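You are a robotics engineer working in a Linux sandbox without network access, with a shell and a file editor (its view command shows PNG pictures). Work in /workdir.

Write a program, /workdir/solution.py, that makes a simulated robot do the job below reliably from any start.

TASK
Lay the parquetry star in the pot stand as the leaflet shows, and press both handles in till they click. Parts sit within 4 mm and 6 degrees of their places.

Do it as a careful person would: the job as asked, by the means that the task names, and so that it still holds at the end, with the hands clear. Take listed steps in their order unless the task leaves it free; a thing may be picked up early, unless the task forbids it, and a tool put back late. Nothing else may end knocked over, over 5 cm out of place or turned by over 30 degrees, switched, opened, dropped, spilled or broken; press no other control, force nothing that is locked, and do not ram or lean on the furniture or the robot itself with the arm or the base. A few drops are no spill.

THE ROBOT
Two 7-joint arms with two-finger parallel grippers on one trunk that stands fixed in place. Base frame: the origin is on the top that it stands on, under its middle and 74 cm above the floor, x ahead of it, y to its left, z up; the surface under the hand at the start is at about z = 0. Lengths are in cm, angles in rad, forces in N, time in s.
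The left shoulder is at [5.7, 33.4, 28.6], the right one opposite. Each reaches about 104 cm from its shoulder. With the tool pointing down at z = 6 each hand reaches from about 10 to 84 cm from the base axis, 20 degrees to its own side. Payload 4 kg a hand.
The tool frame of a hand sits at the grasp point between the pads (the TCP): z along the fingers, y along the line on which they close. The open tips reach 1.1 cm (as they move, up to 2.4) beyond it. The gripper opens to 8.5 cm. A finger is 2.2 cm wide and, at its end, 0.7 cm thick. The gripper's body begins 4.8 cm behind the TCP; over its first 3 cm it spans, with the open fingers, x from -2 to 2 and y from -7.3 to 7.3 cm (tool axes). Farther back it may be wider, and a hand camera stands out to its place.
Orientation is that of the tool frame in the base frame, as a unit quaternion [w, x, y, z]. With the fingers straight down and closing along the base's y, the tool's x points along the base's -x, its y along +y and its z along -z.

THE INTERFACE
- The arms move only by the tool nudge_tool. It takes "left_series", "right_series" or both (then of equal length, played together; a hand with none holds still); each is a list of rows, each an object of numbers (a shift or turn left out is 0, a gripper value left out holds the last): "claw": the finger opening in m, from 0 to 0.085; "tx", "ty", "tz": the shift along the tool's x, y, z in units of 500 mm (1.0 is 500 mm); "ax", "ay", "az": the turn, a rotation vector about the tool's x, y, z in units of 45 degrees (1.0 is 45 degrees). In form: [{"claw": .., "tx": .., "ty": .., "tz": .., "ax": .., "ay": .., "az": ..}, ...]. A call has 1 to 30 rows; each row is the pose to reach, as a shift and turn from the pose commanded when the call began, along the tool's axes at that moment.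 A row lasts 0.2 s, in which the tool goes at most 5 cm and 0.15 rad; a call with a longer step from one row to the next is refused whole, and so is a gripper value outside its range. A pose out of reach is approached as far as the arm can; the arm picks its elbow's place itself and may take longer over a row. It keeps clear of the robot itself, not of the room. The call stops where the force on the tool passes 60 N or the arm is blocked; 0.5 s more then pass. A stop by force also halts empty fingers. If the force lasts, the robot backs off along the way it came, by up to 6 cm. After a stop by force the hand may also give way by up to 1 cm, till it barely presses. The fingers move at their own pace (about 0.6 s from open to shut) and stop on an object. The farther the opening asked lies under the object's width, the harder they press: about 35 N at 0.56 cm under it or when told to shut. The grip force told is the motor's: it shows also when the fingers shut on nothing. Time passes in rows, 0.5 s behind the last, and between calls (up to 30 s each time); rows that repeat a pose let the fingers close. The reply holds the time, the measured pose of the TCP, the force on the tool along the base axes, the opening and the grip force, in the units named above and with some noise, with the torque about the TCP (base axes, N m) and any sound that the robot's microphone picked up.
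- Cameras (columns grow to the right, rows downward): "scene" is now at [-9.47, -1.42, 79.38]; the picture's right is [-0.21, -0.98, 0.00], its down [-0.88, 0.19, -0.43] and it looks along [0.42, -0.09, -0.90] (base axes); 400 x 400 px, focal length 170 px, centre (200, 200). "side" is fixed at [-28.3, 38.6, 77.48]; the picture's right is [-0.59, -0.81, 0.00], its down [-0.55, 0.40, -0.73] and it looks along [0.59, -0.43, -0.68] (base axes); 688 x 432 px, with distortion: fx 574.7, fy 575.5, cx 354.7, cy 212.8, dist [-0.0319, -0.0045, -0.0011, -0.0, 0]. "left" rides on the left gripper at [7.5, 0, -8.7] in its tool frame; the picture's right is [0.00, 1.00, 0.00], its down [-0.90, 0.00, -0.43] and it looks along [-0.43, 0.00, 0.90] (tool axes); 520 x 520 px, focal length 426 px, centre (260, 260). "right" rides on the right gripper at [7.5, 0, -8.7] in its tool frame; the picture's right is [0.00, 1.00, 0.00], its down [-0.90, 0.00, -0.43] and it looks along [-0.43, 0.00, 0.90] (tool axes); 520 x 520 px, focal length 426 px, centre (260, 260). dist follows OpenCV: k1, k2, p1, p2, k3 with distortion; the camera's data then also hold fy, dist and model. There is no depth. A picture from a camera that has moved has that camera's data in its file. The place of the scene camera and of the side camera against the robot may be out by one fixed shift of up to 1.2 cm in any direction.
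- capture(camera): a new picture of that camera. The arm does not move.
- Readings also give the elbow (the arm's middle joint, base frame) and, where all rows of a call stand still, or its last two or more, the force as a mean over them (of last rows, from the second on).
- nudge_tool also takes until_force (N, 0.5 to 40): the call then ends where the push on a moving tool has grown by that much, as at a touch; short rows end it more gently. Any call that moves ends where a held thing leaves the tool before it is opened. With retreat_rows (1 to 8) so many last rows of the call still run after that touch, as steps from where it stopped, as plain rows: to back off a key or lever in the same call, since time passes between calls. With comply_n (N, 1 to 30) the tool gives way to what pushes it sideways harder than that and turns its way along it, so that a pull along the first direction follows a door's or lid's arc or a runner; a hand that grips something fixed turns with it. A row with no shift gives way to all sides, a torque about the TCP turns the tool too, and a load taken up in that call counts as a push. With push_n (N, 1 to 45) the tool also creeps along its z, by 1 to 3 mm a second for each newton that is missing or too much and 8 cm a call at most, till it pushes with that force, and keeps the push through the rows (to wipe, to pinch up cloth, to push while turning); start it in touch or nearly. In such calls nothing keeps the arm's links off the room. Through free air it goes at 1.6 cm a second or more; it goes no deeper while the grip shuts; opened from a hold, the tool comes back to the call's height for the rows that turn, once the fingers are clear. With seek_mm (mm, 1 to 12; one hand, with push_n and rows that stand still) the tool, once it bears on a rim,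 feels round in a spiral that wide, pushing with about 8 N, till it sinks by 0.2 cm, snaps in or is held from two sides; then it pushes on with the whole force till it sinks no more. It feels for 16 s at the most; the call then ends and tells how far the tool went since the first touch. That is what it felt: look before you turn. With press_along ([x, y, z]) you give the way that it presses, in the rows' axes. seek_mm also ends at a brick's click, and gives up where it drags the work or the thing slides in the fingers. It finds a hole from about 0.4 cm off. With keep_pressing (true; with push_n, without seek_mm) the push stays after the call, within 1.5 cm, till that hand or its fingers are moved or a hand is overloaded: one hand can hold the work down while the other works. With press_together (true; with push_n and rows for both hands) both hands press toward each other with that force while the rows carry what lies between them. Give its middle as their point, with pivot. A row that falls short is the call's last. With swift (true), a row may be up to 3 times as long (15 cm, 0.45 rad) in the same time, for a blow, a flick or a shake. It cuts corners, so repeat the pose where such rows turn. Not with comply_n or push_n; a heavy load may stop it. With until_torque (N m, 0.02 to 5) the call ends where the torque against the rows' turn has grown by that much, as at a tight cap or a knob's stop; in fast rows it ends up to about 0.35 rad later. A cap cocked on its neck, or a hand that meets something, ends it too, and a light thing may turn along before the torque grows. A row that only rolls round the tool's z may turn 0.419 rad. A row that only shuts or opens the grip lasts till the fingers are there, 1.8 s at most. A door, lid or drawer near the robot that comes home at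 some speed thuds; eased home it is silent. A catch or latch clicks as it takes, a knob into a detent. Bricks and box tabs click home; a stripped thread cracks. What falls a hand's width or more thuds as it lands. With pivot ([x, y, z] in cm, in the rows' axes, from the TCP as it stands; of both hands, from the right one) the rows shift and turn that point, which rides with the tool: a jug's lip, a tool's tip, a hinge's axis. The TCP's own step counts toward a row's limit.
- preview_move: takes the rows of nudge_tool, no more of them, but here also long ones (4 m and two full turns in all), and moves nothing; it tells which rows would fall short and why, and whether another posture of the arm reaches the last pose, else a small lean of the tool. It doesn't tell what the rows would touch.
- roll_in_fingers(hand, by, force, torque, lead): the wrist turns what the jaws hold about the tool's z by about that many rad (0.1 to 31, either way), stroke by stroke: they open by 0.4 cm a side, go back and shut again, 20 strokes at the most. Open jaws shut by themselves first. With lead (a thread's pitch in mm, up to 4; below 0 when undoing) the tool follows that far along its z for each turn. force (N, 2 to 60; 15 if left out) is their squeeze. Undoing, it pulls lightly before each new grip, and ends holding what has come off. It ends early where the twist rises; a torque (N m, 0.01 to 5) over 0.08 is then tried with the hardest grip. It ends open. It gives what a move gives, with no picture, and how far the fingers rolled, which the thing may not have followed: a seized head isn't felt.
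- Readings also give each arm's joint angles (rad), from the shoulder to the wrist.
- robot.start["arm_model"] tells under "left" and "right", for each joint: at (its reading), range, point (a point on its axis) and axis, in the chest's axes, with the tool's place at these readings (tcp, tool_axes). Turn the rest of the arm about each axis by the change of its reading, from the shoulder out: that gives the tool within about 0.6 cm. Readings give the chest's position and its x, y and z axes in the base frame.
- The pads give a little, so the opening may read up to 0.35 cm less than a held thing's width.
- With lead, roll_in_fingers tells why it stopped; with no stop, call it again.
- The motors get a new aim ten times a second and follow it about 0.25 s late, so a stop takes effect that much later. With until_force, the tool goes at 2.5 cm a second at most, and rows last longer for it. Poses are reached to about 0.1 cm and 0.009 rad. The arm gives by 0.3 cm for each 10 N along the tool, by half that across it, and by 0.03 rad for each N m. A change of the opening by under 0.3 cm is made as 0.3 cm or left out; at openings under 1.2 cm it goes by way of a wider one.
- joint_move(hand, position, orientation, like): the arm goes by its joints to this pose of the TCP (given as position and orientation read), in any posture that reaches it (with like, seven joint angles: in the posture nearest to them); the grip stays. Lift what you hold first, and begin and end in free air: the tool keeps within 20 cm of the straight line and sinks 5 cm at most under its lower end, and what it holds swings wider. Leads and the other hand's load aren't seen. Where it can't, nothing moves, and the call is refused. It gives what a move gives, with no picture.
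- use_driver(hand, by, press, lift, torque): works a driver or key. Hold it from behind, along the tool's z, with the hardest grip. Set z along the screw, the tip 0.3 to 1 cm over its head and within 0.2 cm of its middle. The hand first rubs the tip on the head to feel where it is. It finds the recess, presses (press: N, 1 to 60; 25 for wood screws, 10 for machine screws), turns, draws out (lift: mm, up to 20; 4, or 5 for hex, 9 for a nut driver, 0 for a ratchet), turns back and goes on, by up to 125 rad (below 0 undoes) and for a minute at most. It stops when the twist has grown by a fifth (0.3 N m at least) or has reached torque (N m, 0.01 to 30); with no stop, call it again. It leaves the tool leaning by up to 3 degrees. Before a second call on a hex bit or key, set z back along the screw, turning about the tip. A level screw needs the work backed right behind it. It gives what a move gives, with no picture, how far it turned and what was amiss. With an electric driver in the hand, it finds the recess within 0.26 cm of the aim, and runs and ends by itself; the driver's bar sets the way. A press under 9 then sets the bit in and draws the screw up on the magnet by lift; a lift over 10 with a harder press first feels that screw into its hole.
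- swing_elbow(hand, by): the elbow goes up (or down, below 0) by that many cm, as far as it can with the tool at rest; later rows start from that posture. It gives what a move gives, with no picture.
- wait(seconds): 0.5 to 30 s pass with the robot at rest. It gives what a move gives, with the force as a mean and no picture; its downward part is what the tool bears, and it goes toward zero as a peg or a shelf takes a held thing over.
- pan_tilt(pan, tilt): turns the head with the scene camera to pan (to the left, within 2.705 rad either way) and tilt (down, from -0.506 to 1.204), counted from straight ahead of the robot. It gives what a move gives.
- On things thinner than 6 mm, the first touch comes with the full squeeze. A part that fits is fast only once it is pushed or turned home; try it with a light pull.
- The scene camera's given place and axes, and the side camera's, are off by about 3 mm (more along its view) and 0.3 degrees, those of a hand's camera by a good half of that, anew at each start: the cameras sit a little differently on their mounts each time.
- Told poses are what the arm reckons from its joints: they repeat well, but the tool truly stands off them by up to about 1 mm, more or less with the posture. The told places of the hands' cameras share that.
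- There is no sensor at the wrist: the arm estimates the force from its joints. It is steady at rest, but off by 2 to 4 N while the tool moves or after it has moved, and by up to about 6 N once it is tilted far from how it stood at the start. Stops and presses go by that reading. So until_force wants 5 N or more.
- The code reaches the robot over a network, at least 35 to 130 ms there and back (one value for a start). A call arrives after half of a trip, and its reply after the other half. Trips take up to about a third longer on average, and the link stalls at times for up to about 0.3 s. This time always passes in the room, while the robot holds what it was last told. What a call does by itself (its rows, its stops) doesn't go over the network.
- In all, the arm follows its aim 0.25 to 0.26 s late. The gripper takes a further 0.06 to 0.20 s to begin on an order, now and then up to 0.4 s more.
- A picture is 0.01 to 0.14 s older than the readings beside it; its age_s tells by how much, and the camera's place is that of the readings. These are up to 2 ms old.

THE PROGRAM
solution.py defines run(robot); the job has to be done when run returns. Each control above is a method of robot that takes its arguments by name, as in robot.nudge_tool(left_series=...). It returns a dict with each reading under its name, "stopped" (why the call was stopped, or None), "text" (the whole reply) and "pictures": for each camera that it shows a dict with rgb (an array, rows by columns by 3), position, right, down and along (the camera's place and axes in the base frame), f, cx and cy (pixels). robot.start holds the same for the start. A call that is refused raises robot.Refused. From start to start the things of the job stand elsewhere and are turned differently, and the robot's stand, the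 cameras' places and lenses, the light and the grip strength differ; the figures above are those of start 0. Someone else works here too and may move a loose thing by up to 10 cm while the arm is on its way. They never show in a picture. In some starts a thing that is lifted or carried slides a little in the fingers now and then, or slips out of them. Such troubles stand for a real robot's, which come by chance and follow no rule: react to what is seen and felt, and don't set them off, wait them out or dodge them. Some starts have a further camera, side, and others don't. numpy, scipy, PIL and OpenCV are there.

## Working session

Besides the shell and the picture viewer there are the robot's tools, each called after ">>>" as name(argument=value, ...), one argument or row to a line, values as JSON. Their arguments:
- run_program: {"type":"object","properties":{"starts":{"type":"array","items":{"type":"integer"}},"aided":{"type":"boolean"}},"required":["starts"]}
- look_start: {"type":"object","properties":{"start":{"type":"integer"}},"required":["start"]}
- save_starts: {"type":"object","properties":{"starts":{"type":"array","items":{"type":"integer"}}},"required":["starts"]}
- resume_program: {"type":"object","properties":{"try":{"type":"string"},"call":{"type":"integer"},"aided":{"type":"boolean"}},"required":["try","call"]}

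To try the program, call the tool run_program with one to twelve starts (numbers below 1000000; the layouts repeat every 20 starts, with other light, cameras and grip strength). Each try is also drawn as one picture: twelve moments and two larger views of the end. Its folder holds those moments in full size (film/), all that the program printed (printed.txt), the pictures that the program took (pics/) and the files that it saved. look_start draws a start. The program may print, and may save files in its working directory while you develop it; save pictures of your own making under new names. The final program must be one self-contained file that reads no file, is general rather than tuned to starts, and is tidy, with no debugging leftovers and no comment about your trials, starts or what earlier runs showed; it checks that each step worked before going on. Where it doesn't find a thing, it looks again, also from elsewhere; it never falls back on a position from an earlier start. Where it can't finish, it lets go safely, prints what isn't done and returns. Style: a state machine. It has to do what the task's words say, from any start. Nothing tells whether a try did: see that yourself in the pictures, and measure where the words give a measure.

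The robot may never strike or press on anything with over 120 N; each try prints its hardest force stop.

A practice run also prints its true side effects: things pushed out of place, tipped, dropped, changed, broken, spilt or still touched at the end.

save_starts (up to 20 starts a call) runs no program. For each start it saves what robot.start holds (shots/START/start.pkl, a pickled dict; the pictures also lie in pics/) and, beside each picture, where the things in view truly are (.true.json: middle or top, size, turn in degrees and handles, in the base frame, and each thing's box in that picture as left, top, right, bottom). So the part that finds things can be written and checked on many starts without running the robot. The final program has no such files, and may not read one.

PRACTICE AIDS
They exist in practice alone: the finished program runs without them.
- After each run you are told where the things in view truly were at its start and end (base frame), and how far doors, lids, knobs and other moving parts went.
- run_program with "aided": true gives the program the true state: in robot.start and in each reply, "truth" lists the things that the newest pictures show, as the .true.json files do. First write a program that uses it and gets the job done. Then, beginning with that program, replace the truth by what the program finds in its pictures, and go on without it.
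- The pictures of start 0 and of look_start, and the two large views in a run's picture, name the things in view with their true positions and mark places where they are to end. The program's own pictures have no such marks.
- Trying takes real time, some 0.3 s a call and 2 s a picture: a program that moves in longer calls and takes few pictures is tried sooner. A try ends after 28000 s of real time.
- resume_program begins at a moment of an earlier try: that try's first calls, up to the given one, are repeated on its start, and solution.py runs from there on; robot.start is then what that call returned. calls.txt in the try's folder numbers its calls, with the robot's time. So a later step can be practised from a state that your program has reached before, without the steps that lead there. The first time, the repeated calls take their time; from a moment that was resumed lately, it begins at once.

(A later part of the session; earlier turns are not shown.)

```bash
cd /workdir && cat src/job.py
```

```text
# ---------------------------------------------------------------- the job

class Job:
    """A state machine: each state is a method that returns the next state."""

    STEP_LIMIT, SURVEY_LIMIT, BUMP_LIMIT, TRY_LIMIT = 420, 7, 3, 6

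    def __init__(self, robot):
        self.robot = robot
        self.arms = [Arm(robot, side) for side in ("left", "right")]
        self.scene = Scene(self.arms)
        self.planner = Planner(self.scene, self.arms)
        self.task = self.thing = self.place = None
        self.holding = self.inspected = self.way_is_free = self.stand_is_lost = False
        self.surveys = self.bumps = 0

    def run(self):
        state = self.retract
        for _ in range(self.STEP_LIMIT):
            if state == self.finish or self.bumps >= self.BUMP_LIMIT:
                break
            try:
                state = state()
            except (self.robot.Refused, ValueError, cv2.error):
                state = self.put_aside if self.holding else self.survey
        self.finish()

    # ------------------------------------------------------------ moving about

    def park(self, arm):
        """Moves the hand out to its own side, and tells whether it is there."""
        side = np.sign(arm.shoulder[1])
        pose = hand_down(arm.shoulder * [1, 1, 0] + 28 * heading(side * rad(72)) + 32 * UP, side * rad(30))
        if np.linalg.norm(arm.pose.p - pose.p) > 3:
            self.travel(arm, pose, claw=OPEN, lowest=32)
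        return np.linalg.norm(arm.pose.p - pose.p) < 6

    def travel(self, arm, goal, claw=None, lowest=0.0, via=()):
        """Goes to the goal over everything that is in the way, as low as that allows; by the corners if it can."""
        if arm is self.planner.busy and not self.way_is_free:
            return False
        if lowest > arm.aim.p[2] and flat_distance(arm.aim.p, arm.shoulder * [1, -1, 1]) < 25:
            self.come_out(arm)
        points = hand_points(max(arm.width, claw or 0))
        if self.holding and arm is self.task.arm:
            points = np.vstack([points, self.task.hold(self.task.thing.points())])
        if abs(arm.joints[2]) > 0.6:
            arm.raise_elbow()
        for corners in (via, ()) if via else [()]:
            way = self.lowest_way(arm, arm.way(arm.aim, arm.joints, goal, corners), points, lowest)
            if way:
                return self.unhindered(arm, arm.follow(way, claw=claw) or arm.catch_up(goal))
        if self.scene.stand and not arm.can_rise(arm.aim) and self.come_free(arm, points):
            return self.travel(arm, goal, claw, lowest, via)
        if self.holding and arm is self.task.arm and not self.task.swings:
            return False
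        return self.unhindered(arm, self.swing(arm, goal, points, claw, lowest))

    def lowest_way(self, arm, way, points, lowest):
        """The way raised just clear of everything, or None where the arm could not follow that."""
        start, goal = way[0], way[-1]
        for height in np.arange(max(lowest, min(start.p[2], goal.p[2])), 42, 1.0):
            raised = [arm.lifted(pose, height) for pose in way]
            if self.clear(raised, points, 0.9):
                whole = [arm.lifted(start, min(height, 14)), *raised, arm.lifted(goal, min(height, 14)), goal]
                return whole if arm.keeps_wrist(raised, arm.joints) and arm.can_follow(whole) else None
        return None

    def come_out(self, arm):
        """Brings a hand from beside the other arm to the middle of the table, where it has room to rise."""
        p = np.array([32.0, 0.0, 14.0])
        self.travel(arm, hand_down(p, arm.aim.yaw + arm.bearing(p) - arm.bearing(arm.aim.p)))

    def come_free(self, arm, points):
        """Edges a hand that the robot's own body keeps from rising to where it can, and tells whether it is there."""
        room, side = self.scene.room(), np.sign(arm.shoulder[1])
        gap = min(0.5, room.gap(arm.aim(points)) - 0.05)
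        for length, (x, y, z) in itertools.product((3, 6, 10), ((1, 1, 1), (1, 0, 1), (0, 1, 1), (1, 1, 0.3))):
            pose = arm.aim.moved(length * np.array([x, side * y, z]))
            swept = np.vstack([step(points) for step in arm.steps([pose], 1.0, 1.0)])
            if room.gap(swept) > gap and arm.can_rise(pose):
                return self.unhindered(arm, arm.move(pose, until_force=15)) and arm.can_rise(arm.aim)
        return False

    def unhindered(self, arm, arrived):
        """Passes on whether a move arrived, and counts those that something in the way has stopped."""
        self.bumps += bool(not arrived and arm.stopped and "left the tool" not in arm.stopped)
        return arrived

    def swing(self, arm, goal, points, claw, lowest):
        """Goes to the goal by the joints, higher up, where a straight way would lock the wrist."""
        final = arm.posture(goal)
        for height in np.arange(max(lowest, 16), 42, 5.0):
            start, end = arm.lifted(arm.aim, height), arm.lifted(goal, height)
            rise, descent = [arm.lifted(arm.aim, 14), start], [arm.lifted(goal, 14), goal]
            if final is None or arm.strain(end) == np.inf or not arm.can_follow(rise):
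                continue
            if arm.follow(rise, claw=claw):
                joints = arm.posture(end, np.sign(final[5]))
                way = [arm.tool_at(q) for q in np.linspace(arm.joints, joints, 25)]
                if max(map(arm.overreach, way)) < 1.5 and self.clear(way, points, 2.9) and arm.swing_to(end, joints):
                    return arm.can_follow(descent) and arm.follow(descent)
            if arm.stopped:
                break
        return False

    def clear(self, way, points, margin):
        """Whether the way passes over all that is known or may stand in a holder, and over the stand's height."""
        if self.scene.stand is None:
            return min(pose.p[2] for pose in way) >= 28
        swept = np.vstack([pose(points) for pose in way])
        room = self.scene.room(full_holders=not (self.holding and self.task.thing.is_handle))
        return swept[:, 2].min() > 3.1 + margin and room.gap(swept) > margin

    def take_over(self, arm):
        """Gets the other arm out of this one's way."""
        self.planner.busy = arm
        self.way_is_free = all(self.park(other) for other in self.arms if other is not arm)

    def overview(self, arm, p, height, count=2):
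        """Views of the point from above, with the hand turned another way for each; it leans only where it must."""
        views, room, yaw = [], self.scene.room(), arm.aim.yaw
        across = np.cross(heading(arm.bearing(p)), UP)
        for lean, z, turned in itertools.product(rad([0, 22, -22]), (height, height + 8),
                                                 rad([0, 40, -40, 80, -80, 120, -120, 160, -160])):
            pose = Pose(p * [1, 1, 0], turn(lean * across) @ hand_down(p, yaw + turned).R).backed(z)
            if (len(views) < count and all(abs(wrap(pose.yaw - view.tool.yaw)) > rad(70) for view in views)
                    and arm.strain(pose) < 1.2 and room.gap(pose(hand_points(OPEN))) > 1
                    and self.travel(arm, pose, claw=None if self.holding else OPEN)):
                views.append(arm.look())
        return views

    def effort(self, arm, pose):
        return arm.strain(pose) + 0.4 * (arm is not self.planner.busy)

    def take_best(self, poses):
        """The arm and the pose, of those given, that go together best; the other arm makes way."""
        arm, pose = min(itertools.product(self.arms, poses), key=lambda pair: self.effort(*pair))
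        self.take_over(arm)
        return arm, pose

    def look_over(self, p, height):
        """Views of the point from three sides, by the arm that reaches there best or else by the other."""
        poses = [hand_down(p * [1, 1, 0] + 14 * UP, yaw) for yaw in rad([0, 60, -60])]
        for arm in sorted(self.arms, key=lambda arm: min(self.effort(arm, pose) for pose in poses)):
            self.take_over(arm)
            views = self.overview(arm, p, height, count=3)
            if views:
                return views
        return []

    # ------------------------------------------------------------ states

    def retract(self):
        """Draws both hands in, level, so that the arms can rise without meeting the shelf."""
        for arm in self.arms:
            p = np.minimum(arm.aim.p, [34, np.inf, np.inf])
            arm.move(Pose(p, rot_z(arm.bearing(p) - arm.bearing(arm.aim.p)) @ arm.aim.R))
        return self.survey

    def survey(self):
        """Sweeps both hand cameras over the table and finds everything on it."""
        scene = self.scene
        if self.surveys == self.SURVEY_LIMIT:
            return self.finish
        shift = np.array([(0, 0, 0), (4, 8, -2), (-3, -5, -3), (5, 3, 0)][self.surveys % 4])
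        self.surveys += 1
        self.planner.refused.clear()
        views = []
        for arm, stations in zip(self.arms, ((52, 36, 20, 4), (-58, -42, -26, -10))):
            self.take_over(arm)
            own = [arm.look() for y in stations
                   if self.travel(arm, hand_down(shift + (37, y, 33), 0.0, rad(-15)), claw=OPEN, lowest=33)]
            if arm.tint is None:
                mount, match = camera_mount(own) if len(own) > 2 else (None, 0)
                if match < 0.6:
                    return self.survey
                arm.mount, arm.tint = mount, board_tint(own)
                own = [view.corrected(arm.mount, arm.tint) for view in own]
            views += own
        scene.board = find_board(views) or scene.board
        scene.leaflet = (scene.board and find_leaflet(views, scene.board)) or scene.leaflet
        stand = scene.leaflet and find_stand(views, scene.stand.yaw if scene.stand else 0.0)
        if not stand:
            return self.survey
        scene.stand, self.stand_is_lost = stand.pose, False
        scene.scan(views)
        return self.inspect if any(scene.over_stand(thing) for thing in scene.loose) else self.choose

    def choose(self):
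        """Finishes off the parts already laid; then picks the next part, or a way to get at it."""
        scene = self.scene
        if self.stand_is_lost:
            return self.survey
        for place in scene.places:
            if place.filled and not (place.true and place.home) and place.tries < self.TRY_LIMIT:
                self.place = place
                return self.press if place.kind == "handle" else self.slide if place.home else self.feel
        places = scene.open_places()
        if not places or (places[0].kind == "handle" and len(places) == 2 and not self.inspected):
            return self.finish if self.inspected else self.inspect
        self.task = self.planner.next_task()
        if self.task:
            return self.approach
        if scene.half_laid():
            thing, self.place = scene.half_laid()
            self.place.seen = thing.pose
            scene.loose.remove(thing)
            return self.nudge
        self.thing = min(self.planner.wanted(), key=lambda thing: thing.failures, default=None)
        if self.thing is None:
            return self.survey
        self.thing.fail(0.5)
        return self.shove if self.thing.seen_closely else self.search

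    def approach(self):
        """Looks at the part closely from two sides, since it may have been moved."""
        task, scene = self.task, self.scene
        arm, thing, grasp = task.arm, task.thing, task.grasp()
        self.thing = thing
        self.take_over(arm)
        room = scene.room()
        ways = thing.pose.R[:, 1] * [1, 1, 0], heading(arm.bearing(grasp.p))
        aside = [grasp.backed(9).moved(2 * UP + 6 * s * way) for way in ways for s in (1, -1)]
        first = min(aside, key=lambda pose: arm.strain(pose) + 9 * (room.gap(pose(hand_points(OPEN))) < 1.5)
                    + 0.5 * aside.index(pose))
        if not self.travel(arm, first, claw=OPEN):
            return self.refuse
        views = [arm.look()]
        if not self.travel(arm, grasp.backed(5), claw=max(task.grip.opening, 6.0)):
            return self.refuse
        views.append(arm.look())
        scene.scan(views)
        if thing not in scene.loose:
            thing.fail(1.0, arm)
            return self.search
        usable = (self.planner.graspable(thing, task.grip, scene.room(without=thing))
                  and arm.strain(task.grasp()) < np.inf)
        shift = np.linalg.norm(task.grasp().p - grasp.p) + 5 * np.linalg.norm(rotvec(task.grasp().R @ grasp.R.T))
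        if usable and shift < 3.5:
            return self.pick
        thing.fail(0.2)
        return self.choose

    def refuse(self):
        """Notes a grip that the arm could not get to, or could not get away with."""
        self.planner.refused.add((self.task.arm, self.task.thing, self.task.grip))
        self.task.thing.fail(0.3, self.task.arm)
        return self.choose

    def search(self):
        """Looks around where a part was last, after it has been moved, has slipped or can't be taken."""
        scene, p = self.scene, self.thing.pose.p
        views = self.look_over(p, 19.0)
        if not views:
            return self.survey
        scene.refit_stand(views)
        scene.scan(views)
        for thing in scene.loose:
            thing.seen_closely = flat_distance(thing.pose.p, p) < 6
        return self.inspect if flat_distance(p, scene.stand.p) < 15 else self.choose

    def shove(self):
        """Pushes a part that no grip fits into the open, or else takes a neighbour away."""
        shove = self.planner.shove(self.thing)
        if shove is None and not self.thing.is_handle and rad(5) < self.thing.pose.tilt < rad(45):
            return self.drag
        if shove is None or self.thing.failures % 3 >= 2:
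            self.task = self.planner.make_room(self.thing)
            if self.task or shove is None:
                return self.approach if self.task else self.survey
        arm = shove.arm
        self.take_over(arm)
        if not self.travel(arm, shove.start.moved(3.5 * UP), claw=0):
            self.planner.refused.add((arm, self.thing, "shove"))
            return self.choose
        arm.grip(0)
        if arm.move(shove.start, until_force=7, step=1.0):
            arm.move(shove.end, until_force=10, step=0.5)
            arm.move(arm.aim.moved(0.5 * unit(shove.start.p - shove.end.p)))
        arm.move(arm.aim.moved(4 * UP))
        return self.search

    def drag(self):
        """Draws a leaning tile that is hemmed in up its slope, with the finger tips pressing on its top."""
        pose = self.thing.pose
        arm, touch = self.reach_over(pose.p + 0.7 * np.tan(pose.tilt) * UP)
        if touch is not None:
            arm.move(touch.moved(-0.8 * UP), until_force=6, step=0.2)
            pressed = arm.aim.moved(-0.2 * UP)
            arm.follow([pressed, pressed, pressed.moved(-2.5 * unit(pose.R[:, 2] * [1, 1, 0]))], step=0.2)
            arm.move(arm.aim.moved(3 * UP), step=1.0)
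        return self.search
< truncated lines 296-319 >
...tly(grasp, [0, 0, 2], 0.06, until_force=12):
            arm.grip(grip.width - 0.6)
            self.holding = abs(arm.width - grip.width) < 0.3
            task.hold = task.taken = Pose((arm.pose.inverse() @ task.thing.pose).p * [1, 0, 1], task.hold.R)
        if self.holding and arm.move(arm.aim.moved(2.5 * UP), step=1.0) and self.still_held():
            self.scene.loose.remove(task.thing)
            return self.carry if task.place else self.put_aside
        task.thing.fail(1.0, arm)
        self.let_go(grip.opening)
        return self.search

    def still_held(self):
        arm = self.task.arm
        self.task.thing.pose = arm.pose @ self.task.hold
        return abs(arm.width - self.task.grip.width) < 0.3

    def let_go(self, opening):
        arm = self.task.arm
        arm.grip(opening)
        self.holding = False
        arm.move(arm.aim.backed(4), step=1.5)

    def lost(self):
        """The part has left the fingers."""
        self.still_held()
        self.holding = False
        self.scene.missing.append(self.task.thing)
        self.task.arm.move(self.task.arm.aim.moved(3 * UP))
        return self.search

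    def measure_hold(self, view):
        """Finds how the part sits in the fingers, as it was taken or slid since, and tells whether it is there."""
        task = self.task

        def fit(sigma, reaches, turned=0.0):
            guess = view.tool @ task.taken @ Pose([0, 0, 0], rot_y(turned))
            if task.thing.is_handle:
                return fit_handle(guess, [view], sigma, view.tool.R, reaches)
            return fit_model(guess, [view], tile_edges, sigma, view.tool.R, reaches)

        best = fit((0.1, 0.03, 0.04, 0.008, 0.1 if task.thing.is_handle else 0.012, 0.008), (10, 5, 3))
        others = [fit((0.4, 0.04, 0.3, 0.015, 0.15, 0.01), (30, 12, 5, 3))]
        if task.thing.is_handle:
            others += [fit((0.25, 0.12, 0.15, 0.04, 0.08, 0.02), (20, 10, 5, 3), a) for a in rad([0, 10, -10, 20, -20])]
        slid = max(others, key=Fit.support)
        if slid.match > 0.55 and slid.support() > best.support() + 0.15 * best.count:
            best, task.taken = slid, view.tool.inverse() @ slid.pose
        if best.match > 0.55:
            task.hold = view.tool.inverse() @ best.pose
        return self.still_held() and best.match > 0.55

    def carry(self):
        """Brings the held part just above its place; a tile goes round the stand rather than over it.

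        A handle stops a little outside its tab, which it would otherwise hide from the camera."""
        task, scene = self.task, self.scene
        arm, goal = task.arm, scene.stand @ task.goal
        hover = task.tool_for(goal.moved((2.8 if task.thing.is_handle else 2.6) * UP))
        outside = hover.moved(2.4 * unit((goal.p - scene.stand.p) * [1, 1, 0]))
        if task.thing.is_handle and arm.strain(outside) < np.inf:
            hover = outside
        straight = task.thing.is_handle or scene.over_stand(task.thing)
        arrived = self.travel(arm, hover, via=() if straight else scene.way_round(arm.aim.p, hover.p))
        if not self.still_held():
            return self.lost
        if not arrived:
            self.planner.refused.add((arm, task.place, round(hover.yaw)))
            return self.put_aside
        return self.align

    def align(self):
        """Sees the held part and the stand in one picture."""
        task, scene = self.task, self.scene
        view = task.arm.look()
        if not self.measure_hold(view):
            return self.put_aside if self.still_held() else self.lost
        if not scene.refit_stand([view], task.thing.solids(), slack=0.25 if task.thing.is_handle else 0.08):
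            return self.regain_stand
        tool = task.tool_for(scene.stand @ task.goal)
        if np.linalg.norm(rotvec(task.hold.R @ task.grip.tool.R)) > 0.2 or task.arm.strain(tool) == np.inf:
            return self.put_aside
        return self.insert if task.thing.is_handle else self.lay

    def regain_stand(self):
        """Looks for the stand from higher up, with the part still in the hand."""
        task, scene = self.task, self.scene
        task.thing.fail(0.5, task.arm)
        views = self.overview(task.arm, scene.stand.p, 26.0)
        if not self.still_held():
            return self.lost
        self.stand_is_lost = not scene.relocate_stand(views)
        return self.put_aside if self.stand_is_lost or task.thing.failures % 1.5 >= 1 else self.carry

    def put_aside(self):
        """Sets the held part down on a free spot, or else back where it was; by a swing where nothing else does."""
        task, scene = self.task, self.scene
        arm = task.arm
        if task.place:
            task.thing.fail(0.5, task.arm)
        for goal in itertools.chain([] if task.place else [task.goal], self.planner.resting_poses(task), [task.origin]):
            hover = task.tool_for(goal.moved(2.5 * UP))
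            arrived = arm.is_near(hover) or self.travel(arm, hover)
            if not self.still_held():
                return self.lost
            if arrived:
                self.measure_hold(arm.look())
                arm.move(task.tool_for(goal.moved(0.1 * UP)), until_force=7)
                self.still_held()
                self.let_go(min(OPEN, task.grip.width + 1.0))
                scene.loose.append(task.thing)
                return self.refuse if goal is task.origin else self.choose
        if task.swings:
            return self.finish
        task.swings = True
        return self.put_aside

    def lay(self):
        """Lowers the tile a little outside its place, slides it in till it is clear of the rim and lets it go."""
        task, scene = self.task, self.scene
        arm, opening = task.arm, TILE_WIDTH + 0.7
        outward = unit(scene.stand.R @ task.goal.p * [1, 1, 0]) * (task.thing.kind != "cream")
        over_rim = (STAND_DEPTH + 0.15) * UP
        if not arm.move(task.tool_for((scene.stand @ task.goal).moved(over_rim + 0.9 * outward)), until_force=8):
            return self.withdraw
        view = arm.look()
        if not self.measure_hold(view):
            return self.withdraw
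        scene.refit_stand([view], task.thing.solids(), slack=0.05)
        goal, room = scene.stand @ Pose(task.goal.p * [0.988, 0.988, 1], task.goal.R), scene.room()
        fingers = np.vstack([hand_points(TILE_WIDTH), hand_points(opening)])
        drop = next((z for z in np.arange(0.08, 1.1, 0.02)
                     if room.gap(task.tool_for(goal.moved(z * UP))(fingers)) > 0.14), None)
        if drop is None:
            return self.withdraw
        level = max(drop, over_rim[2]) * UP
        if not (arm.follow([task.tool_for(goal.moved(level + d * outward)) for d in (0.9, 0)], step=0.3)
                and arm.move_exactly(task.tool_for(goal.moved(drop * UP)), task.hold.p, step=0.3)):
            return self.withdraw
        if not self.still_held():
            return self.lost
        self.let_go(opening)
        self.place, task.place.tries = task.place, 0
        return self.check

    def withdraw(self):
        """Lifts the part off its place to align it anew; every third time it is put aside for a new grip."""
        task = self.task
        task.arm.move(task.arm.aim.moved(2.5 * UP), step=1.0)
        if not self.still_held():
            return self.lost
        task.thing.fail(0.5, task.arm)
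        return self.carry if task.thing.failures % 1.5 < 1 else self.put_aside

    def check(self):
        """Looks from two sides whether the tile has dropped into its place."""
        scene, place = self.scene, self.place
        p = (scene.stand @ place.pose).p
        views = self.overview(self.planner.busy, p, 11.0)
        self.inspected = False
        place.filled, place.home, place.perched = True, False, False
        if len(views) < 2 or not scene.refit_stand(views):
            return self.inspect
        scene.judge(place, views)
        return self.choose if place.filled else self.inspect

    def reach_over(self, p):
        """Brings shut fingers just above the point, and gives the arm and the tool's pose that touches it."""
        yaws = self.planner.busy.aim.yaw + rad([0, 60, -60, 180])
        arm, touch = self.take_best([hand_down(p + finger_reach(0) * UP, yaw) for yaw in yaws])
        if not self.travel(arm, touch.moved(1.5 * UP), claw=0):
            return arm, None
        arm.grip(0)
        return arm, touch

    def slide(self):
        """Draws a tile that lies off its place there, with the finger tips pressing lightly on its top."""
        place = self.place
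        place.tries += 1
        goal = self.scene.stand @ place.pose
        arm, touch = self.reach_over(np.append(place.seen.p[:2], STAND_TOP + place.pose.p[2]))
        if touch is None:
            return self.choose
        arm.move(touch.moved(-0.2 * UP), step=0.3, hold=2)
        shift, turned = (goal.p - place.seen.p) * [1, 1, 0], wrap(goal.yaw - place.seen.yaw, np.pi)
        arm.move(Pose(touch.p - 0.2 * UP + shift, rot_z(turned) @ touch.R), step=0.1, hold=1)
        arm.move(arm.aim.moved(2 * UP), step=1.0)
        return self.check

    def feel(self):
        """Presses lightly on the tile's outer part, which seats it and tells whether it is down."""
        place = self.place
        p = self.scene.stand(place.pose.p + (0.6 if place.kind == "red" else 1.2) * unit(place.pose.p * [1, 1, 0]))
        arm, touch = self.reach_over(np.append(p[:2], STAND_TOP + place.pose.p[2]))
        if touch is None:
            place.tries += 1
            return self.choose
        arm.move(touch.moved(-0.2 * UP), step=0.3, hold=2)
        place.home = arm.pose.p[2] - touch.p[2] < 0.2
        arm.move(touch.moved(2 * UP), step=1.0)
        if place.home or not place.tries:
            return self.choose if place.home else self.nudge
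        place.filled, place.perched = False, True
        return self.inspect

    def nudge(self):
        """Pushes a tile that rests on the rim or on a neighbour into its place, from behind."""
        scene, place = self.scene, self.place
        place.tries += 1
        goal = scene.stand @ place.pose
        shift = (goal.p - place.seen.p) * [1, 1, 0]
        way = unit(shift * (np.linalg.norm(shift) > 0.45) + 0.2 * unit((scene.stand.p - goal.p) * [1, 1, 0]))
        yaw = np.arctan2(way[1], way[0])
        along, across, _ = ((goal(TILE_POINTS) - goal.p) @ rot_z(yaw)).T
        p = goal.p + (along[np.abs(across) < 0.8].min() - 1.1 + 0.06 * place.tries) * way + (finger_reach(0) + 0.2) * UP
        arm, end = self.take_best([hand_down(p, yaw + turned) for turned in (0, np.pi)])
        start = end.moved(-(1.0 + np.linalg.norm(shift)) * way)
        if self.travel(arm, start.moved(3 * UP), claw=0) and arm.move(start, until_force=7, step=1.0):
            arm.move(end, until_force=10, step=0.15)
            arm.move(arm.aim.moved(-way), step=0.5)
        arm.move(arm.aim.moved(3 * UP))
        return self.check

    def insert(self):
        """Feeds the handle's pegs into the holes of a tab, and lets go once it is down and still upright."""
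        task, scene = self.task, self.scene
        arm, pegs = task.arm, [0, 0, -PEG_END]
        arm.heard = ""
        seat, free = scene.stand @ task.goal, PEG_END - COLLAR
        for offset in [np.zeros(3), *ring(polygon(0.2 if task.thing.failures % 1 else 0.13, 5), 0.0)[:, 0]]:
            above = seat.moved(offset + (free + 0.25) * UP)
            if offset.any() and not (arm.move(task.tool_for(above), step=0.5) and self.measure_hold(arm.look())):
                return self.withdraw
            if not arm.move_exactly(task.tool_for(above), task.hold(pegs), step=0.5):
                return self.withdraw
            tool = task.tool_for(seat.moved(offset))
            arm.move(tool.moved(0.1 * UP), until_force=6, step=0.15)
            if not self.still_held():
                return self.lost
            if task.thing.pose.p[2] - seat.p[2] < 0.5:
                break
        else:
            return self.withdraw
        if not arm.heard_click() and self.measure_hold(arm.look()) and task.thing.pose.tilt > rad(8):
            return self.withdraw
        self.let_go(OPEN)
        task.place.filled = task.place.true = True
        task.place.home, task.place.tries = arm.heard_click(), 0
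        return self.choose

    def press(self):
        """Presses on the middle of a handle's bar with shut fingers, ever harder till it clicks.

        The hand gives way to sideways loads. Where it meets nothing, the handle does not stand there."""
        scene, place = self.scene, self.place
        place.tries += 1
        self.inspected = False
        seat = scene.stand @ place.pose
        arm, above = self.take_best([seat @ hand_down(9 * UP, yaw) for yaw in (0, np.pi)])
        if not self.travel(arm, above, claw=OPEN):
            return self.choose
        view = arm.look()
        scene.refit_stand([view], slack=0.1)
        seat = scene.stand @ place.pose
        fit = fit_handle(seat, [view], (0.1, 0.1, 0.15, 0.03, 0.03, 0.02))
        seen = fit.match > 0.55 and np.linalg.norm(fit.pose.p - seat.p) < 0.6
        if not (seen or place.seen):
            place.filled = False
            return self.inspect
        touch = Pose((fit.pose if seen else place.seen).p + (finger_reach(0) + BAR_WIDTH / 2) * UP, above.R)
        arm.heard = ""
        arm.move(touch.moved(1.5 * UP), claw=0, hold=4)
        rest = arm.force
        arm.move(touch.moved(-0.5 * UP), until_force=6, step=0.2)
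        pushed = arm.aim
        for _ in range(20):
            load = arm.force - rest
            if arm.heard_click() or np.linalg.norm(load) > 50 or touch.p[2] - arm.pose.p[2] > 0.8:
                break
            arm.aim, pushed = pushed, pushed.moved(0.012 * load * [1, 1, 0] - 0.2 * UP)
            arm.move(pushed, hold=1)
        place.home, place.seen = arm.heard_click(), None
        place.filled = place.home or arm.force[2] - rest[2] > 7
        arm.move(touch.moved(4 * UP), step=1.0)
        return self.choose if place.filled else self.inspect

    def finish(self):
        """Sets down whatever is still held, parks both arms and tells what is not done."""
        if self.holding:
            self.task.arm.move(self.task.arm.aim.moved(-self.task.arm.aim.p[2] * UP), until_force=7)
            self.let_go(OPEN)
        for arm in self.arms:
            self.park(arm)
        places = self.scene.places
        missing = [f"{sum(p.kind == kind and not p.filled for p in places)} {kind} not in place"
                   for kind in ORDER if any(p.kind == kind and not p.filled for p in places)]
        missing += ["a handle did not click" if p.kind == "handle" else f"a {p.kind} tile does not lie true"
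                    for p in places if p.filled and not (p.true and p.home)]
        print("Not done: " + "; ".join(missing) if missing else "The star is laid and both handles have clicked.")


def run(robot):
    Job(robot).run()
```

```bash
cd /workdir && sed -n 292,322p src/job.py && cat src/arm.py
```

```text
            pressed = arm.aim.moved(-0.2 * UP)
            arm.follow([pressed, pressed, pressed.moved(-2.5 * unit(pose.R[:, 2] * [1, 1, 0]))], step=0.2)
            arm.move(arm.aim.moved(3 * UP), step=1.0)
        return self.search

    def inspect(self):
        """Looks over the whole stand: what lies in each place, and whether anything lies astray."""
        scene = self.scene
        views = self.look_over(scene.stand.p, 15.0)
        if len(views) < 2 or not scene.refit_stand(views):
            return self.survey
        for place in scene.places:
            if place.kind != "handle" and not place.perched:
                scene.judge(place, views)
        scene.scan(views)
        scene.adopt_handles()
        self.inspected = True
        return self.choose

    def pick(self):
        """Grips the part, lifts it a little and checks by the opening that it is held."""
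        task = self.task
        arm, grip, grasp = task.arm, task.grip, task.grasp()
        task.origin = task.thing.pose
        if not (arm.keeps_wrist([arm.aim, grasp], arm.joints, 0.0)
                and arm.move(grasp.backed(2.5), claw=grip.opening) and arm.can_follow([grasp])):
            return self.refuse
        if arm.move_exactly(grasp, [0, 0, 2], 0.06, until_force=12):
            arm.grip(grip.width - 0.6)
            self.holding = abs(arm.width - grip.width) < 0.3
            task.hold = task.taken = Pose((arm.pose.inverse() @ task.thing.pose).p * [1, 0, 1], task.hold.R)


# ---------------------------------------------------------------- arms

JOINT_LIMITS = np.array([3.05, 2.19, 3.05, 2.53, 3.05, 2.04, 3.05])
OPEN = 8.5
SHELF_FRONT, SHELF_BOTTOM, WRIST_RADIUS = 43.0, 65.0, 8.5


def finger_reach(width):
    """How far the finger tips stand out beyond the tool point at this opening."""
    return float(np.interp(width, [0, 1.3, 2.5, 3.6, 4.5, 5.5, 7.0, 8.5],
                           [2.40, 2.43, 2.40, 2.29, 2.17, 1.99, 1.61, 1.10]))


class Arm:
    """One arm: its readings, a simple model of its joints, and its moves."""

    def __init__(self, robot, side):
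        self.robot, self.side = robot, side
        model = robot.start["arm_model"][side]
        points = np.array(model["point"]) + robot.start["chest position"]
        self.links = list(zip(points, np.array(model["axis"]), model["at"]))
        self.tip = Pose(np.add(model["tcp"], robot.start["chest position"]), np.transpose(model["tool_axes"]))
        self.shoulder = np.array([points[0, 0], points[0, 1], points[1, 2]])
        self.upper = np.linalg.norm(points[3] - points[1])
        self.fore = np.linalg.norm(points[5] - points[3])
        self.hand = np.linalg.norm(np.array(model["tcp"]) - model["point"][5])
        self.sign = -np.sign(model["axis"][0][2])
        self.mount, self.tint = Pose([0, 0, 0]), None
        self.heard = ""
        self.read(robot.start)
        self.aim = self.pose

    def read(self, reply):
        w, x, y, z = reply[self.side + "_orientation"]
        self.pose = Pose(reply[self.side + "_position"], Rotation.from_quat([x, y, z, w]).as_matrix())
        self.width = reply[self.side + "_width"]
        self.force = np.array(reply[self.side + "_force"])
        self.joints = np.array(reply[self.side + "_joint angles"])
        self.stopped = reply["stopped"]
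        self.heard += " ".join(str(v) for k, v in reply.items() if "sound" in k or "heard" in k)

    def heard_click(self):
        return "snap" in self.heard or "click" in self.heard

    def bearing(self, p):
        return float(np.arctan2(p[1] - self.shoulder[1], p[0] - self.shoulder[0]))

    def posture(self, pose, side=None):
        """Joint angles that reach the pose with the elbow up, or None where it is too far.

        The wrist is bent to the given side, or else to the one that needs little roll."""
        wrist = pose.backed(self.hand).p
        v = wrist - self.shoulder
        d, a, b = np.linalg.norm(v), self.upper, self.fore
        if not abs(a - b) < d < a + b - 0.1:
            return None
        elbow = np.arccos((d * d - a * a - b * b) / (2 * a * b))
        lift = np.arccos(v[2] / d) - np.arccos((a * a + d * d - b * b) / (2 * a * d))
        bearing = self.bearing(wrist)
        M = (rot_z(bearing) @ rot_y(lift + elbow)).T @ pose.R @ rot_z(np.pi)
        side = side or (1.0 if M[0, 2] > -0.5 * abs(M[1, 2]) else -1.0)
        roll = np.arctan2(side * M[1, 2], side * M[0, 2])
        bend = side * np.arccos(np.clip(M[2, 2], -1, 1))
        twist = np.arctan2(side * M[2, 1], -side * M[2, 0])
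        s = self.sign
        return np.array([-s * bearing, lift, 0.0, elbow, s * roll, bend, s * twist])

    def tool_at(self, joints):
        pose = self.tip
        for (point, axis, at), angle in zip(self.links[::-1], joints[::-1]):
            R = turn(axis * (angle - at))
            pose = Pose(point + R @ (pose.p - point), R @ pose.R)
        return pose

    def overreach(self, pose):
        """How far the wrist stands out into the space of the wall shelf over the table."""
        x, _, z = pose.backed(self.hand).p
        below = max(0.0, SHELF_BOTTOM - z)
        return max(0.0, x + np.sqrt(WRIST_RADIUS ** 2 - below ** 2) - SHELF_FRONT) if below < WRIST_RADIUS else 0.0

    def lifted(self, pose, height):
        """The pose raised to the height, and drawn in as far as the arm's length and the shelf need."""
        if height <= pose.p[2]:
            return pose
        pose = pose.moved((height - pose.p[2]) * UP)
        wrist = pose.backed(self.hand).p
        reach = np.sqrt(max(0.0, (self.upper + self.fore - 1) ** 2 - (wrist[2] - self.shoulder[2]) ** 2))
        pose = pose.moved(min(0.0, reach - flat_distance(wrist, self.shoulder)) * heading(self.bearing(wrist)))
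        return pose.moved([-self.overreach(pose), 0, 0])

    def strain(self, pose):
        """0 for an easy pose, growing as the joints near their ends; infinite out of reach."""
        q = self.posture(pose)
        if q is None or self.overreach(pose) > 0.1:
            return np.inf
        room = JOINT_LIMITS - np.abs(q)
        if np.any(room < [0.3, 0.1, 0, 0.04, 0.2, 0.08, 0.09]) or abs(q[0]) > 2.0:
            return np.inf
        apart = min(flat_distance(p, column) for p in pose([(0, 0, -4), (6, 0, -12), (0, 0, -self.hand)])
                    for column in (self.shoulder, self.shoulder * [1, -1, 1], UP))
        if apart < 12:
            return np.inf
        near = np.maximum(0, 1 - np.append(room, apart - 12) / [1, 1, 1, 0.2, 1.5, 0.4, 2.0, 10])
        return float(np.sum(near ** 2) + 2 * max(0, 1 - q[3] / 0.65) + max(0, 1 - abs(q[5]) / 0.3))

    def spin(self, pose, q):
        """The tool's lean off straight down, and its turn counted from the middle of the wrist's range."""
        lean = swing(-UP, pose.R[:, 2])
        wound = 0.0 if q is None else -self.sign * (q[4] + q[6])
        return lean, wound + wrap(Pose(pose.p, turn(-lean) @ pose.R).yaw - self.bearing(pose.p) - wound)

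    def way(self, start, joints, goal, via=()):
        """Way points to the goal that keep off the own shoulder and the ends of the wrist's range."""
        (lean_a, spin_a), (lean_b, spin_b) = self.spin(start, joints), self.spin(goal, self.posture(goal))
        inner = min(28.0, flat_distance(start.p, self.shoulder), flat_distance(goal.p, self.shoulder))
        corners = np.array([start.p, *via, goal.p])
        gone = np.append(0, np.cumsum(np.linalg.norm(np.diff(corners, axis=0), axis=1)))
        n = 1 + int(max(gone[-1] / 3, abs(spin_b - spin_a) / 0.25, np.linalg.norm(lean_b - lean_a) / 0.2))
        way = []
        for t in np.arange(1, n) / n:
            p = np.array([np.interp(t * gone[-1], gone, values) for values in corners.T])
            p += heading(self.bearing(p)) * max(0.0, inner - flat_distance(p, self.shoulder))
            level = hand_down(p, self.bearing(p) + spin_a + t * (spin_b - spin_a))
            way.append(Pose(p, turn(lean_a + t * (lean_b - lean_a)) @ level.R))
        return [start, *way, goal]

    def keeps_wrist(self, way, joints, bend=0.15):
        """Whether the wrist stays bent to the same side all the way."""
        return all(q is not None and q[5] * np.sign(joints[5]) > bend for q in map(self.posture, way[1:]))

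    def carries_low(self, start, goal):
        """Whether a straight way leads from one pose to the other, without a swing by the joints."""
        joints = self.posture(start)
        return self.keeps_wrist([self.lifted(pose, 9) for pose in self.way(start, joints, goal)], joints, 0.22)

    def series(self, poses, claw=None):
        """The poses as rows for this hand; their turns run on past half a turn."""
        rows, last = [], np.zeros(3)
        for pose in poses:
            local = self.aim.inverse() @ pose
            spin = rotvec(local.R)
            last = min((spin, spin - 2 * np.pi * unit(spin)), key=lambda v: np.linalg.norm(v - last))
            rows.append(dict(zip(("tx", "ty", "tz", "ax", "ay", "az"), map(float, [*local.p / 50, *last / rad(45)]))))
            if claw is not None:
                rows[-1]["claw"] = float(np.clip(claw / 100, 0, 0.085))
        return {self.side + "_series": rows}

    def steps(self, way, step, angle):
        """The way cut into steps of at most that length and turn."""
        out, last = [], self.aim
        for pose in way:
            shift, spin = pose.p - last.p, rotvec(pose.R @ last.R.T)
            n = 1 + int(max(np.linalg.norm(shift) / step, np.linalg.norm(spin) / angle))
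            out += [Pose(last.p + shift * k / n, turn(spin * k / n) @ last.R) for k in range(1, n + 1)]
            last = pose
        return out

    def can_follow(self, way):
        picks = np.unique(np.linspace(0, len(way) - 1, min(30, len(way))).round().astype(int))
        try:
            reply = self.robot.preview_move(**self.series([way[k] for k in picks]))
        except self.robot.Refused:
            return False
        return "short" not in reply["text"]

    def can_rise(self, pose):
        return self.can_follow([pose, self.lifted(pose, 14)])

    def is_near(self, goal):
        return np.linalg.norm(self.pose.p - goal.p) < 0.35 and np.linalg.norm(rotvec(self.pose.R @ goal.R.T)) < 0.03

    def settle(self, reply, goal):
        """Takes in the reply to a move, and tells whether the goal was reached."""
        self.read(reply)
        arrived = not self.stopped and self.is_near(goal)
        self.aim = goal if arrived else self.pose
        return arrived

    def follow(self, way, step=4.0, claw=None, hold=0, **options):
        """Moves through the way points, and tells whether the last was reached."""
        poses = self.steps(way, step, 0.13)
        poses += poses[-1:] * hold
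        while poses:
            turned = [np.linalg.norm(rotvec(self.aim.R.T @ pose.R)) > 2.6 for pose in poses[:30]]
            count = turned.index(True) if True in turned else 30
            part, poses = poses[:count], poses[count:]
            if not self.settle(self.robot.nudge_tool(**self.series(part, claw), **options), part[-1]):
                return False
        return True

    def move(self, pose, **options):
        return self.follow([pose], **options)

    def catch_up(self, goal):
        """Goes the rest of the way where the arm has merely lagged behind."""
        return not self.stopped and np.linalg.norm(self.pose.p - goal.p) < 2 and self.move(goal)

    def move_exactly(self, pose, point, tolerance=0.04, **options):
        """Moves there, and corrects until a point of the tool frame lies within the tolerance."""
        arrived = self.move(pose, **options)
        for _ in range(7):
            error = pose(point) - self.pose(point)
            if not arrived or np.linalg.norm(error * [1, 1, 0.5]) < tolerance:
                break
            self.aim = pose.moved(-0.6 * error)
            arrived = self.move(pose, **options)
        return arrived

    def grip(self, width):
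        self.move(self.aim, claw=width)

    def raise_elbow(self):
        self.settle(self.robot.swing_elbow(hand=self.side, by=30), self.aim)

    def look(self):
        picture = self.robot.capture(camera=self.side)["pictures"][self.side]
        return View(picture, self.pose, self.width, self.mount, self.tint)

    def swing_to(self, pose, joints):
        """Goes to the pose by the joints, in three legs, and tells whether it is there with the wrist bent alike."""
        legs = [(self.tool_at(q), q) for q in np.linspace(self.joints, joints, 4)[1:-1]]
        for end, like in [*legs, (pose, joints)]:
            x, y, z, w = map(float, Rotation.from_matrix(end.R).as_quat())
            with contextlib.suppress(self.robot.Refused):
                self.settle(self.robot.joint_move(hand=self.side, position=end.p.tolist(), orientation=[w, x, y, z],
                                                  like=like.tolist()), end)
            if self.stopped:
                return False
        return (self.is_near(pose) or self.catch_up(pose)) and self.joints[5] * joints[5] > 0
```

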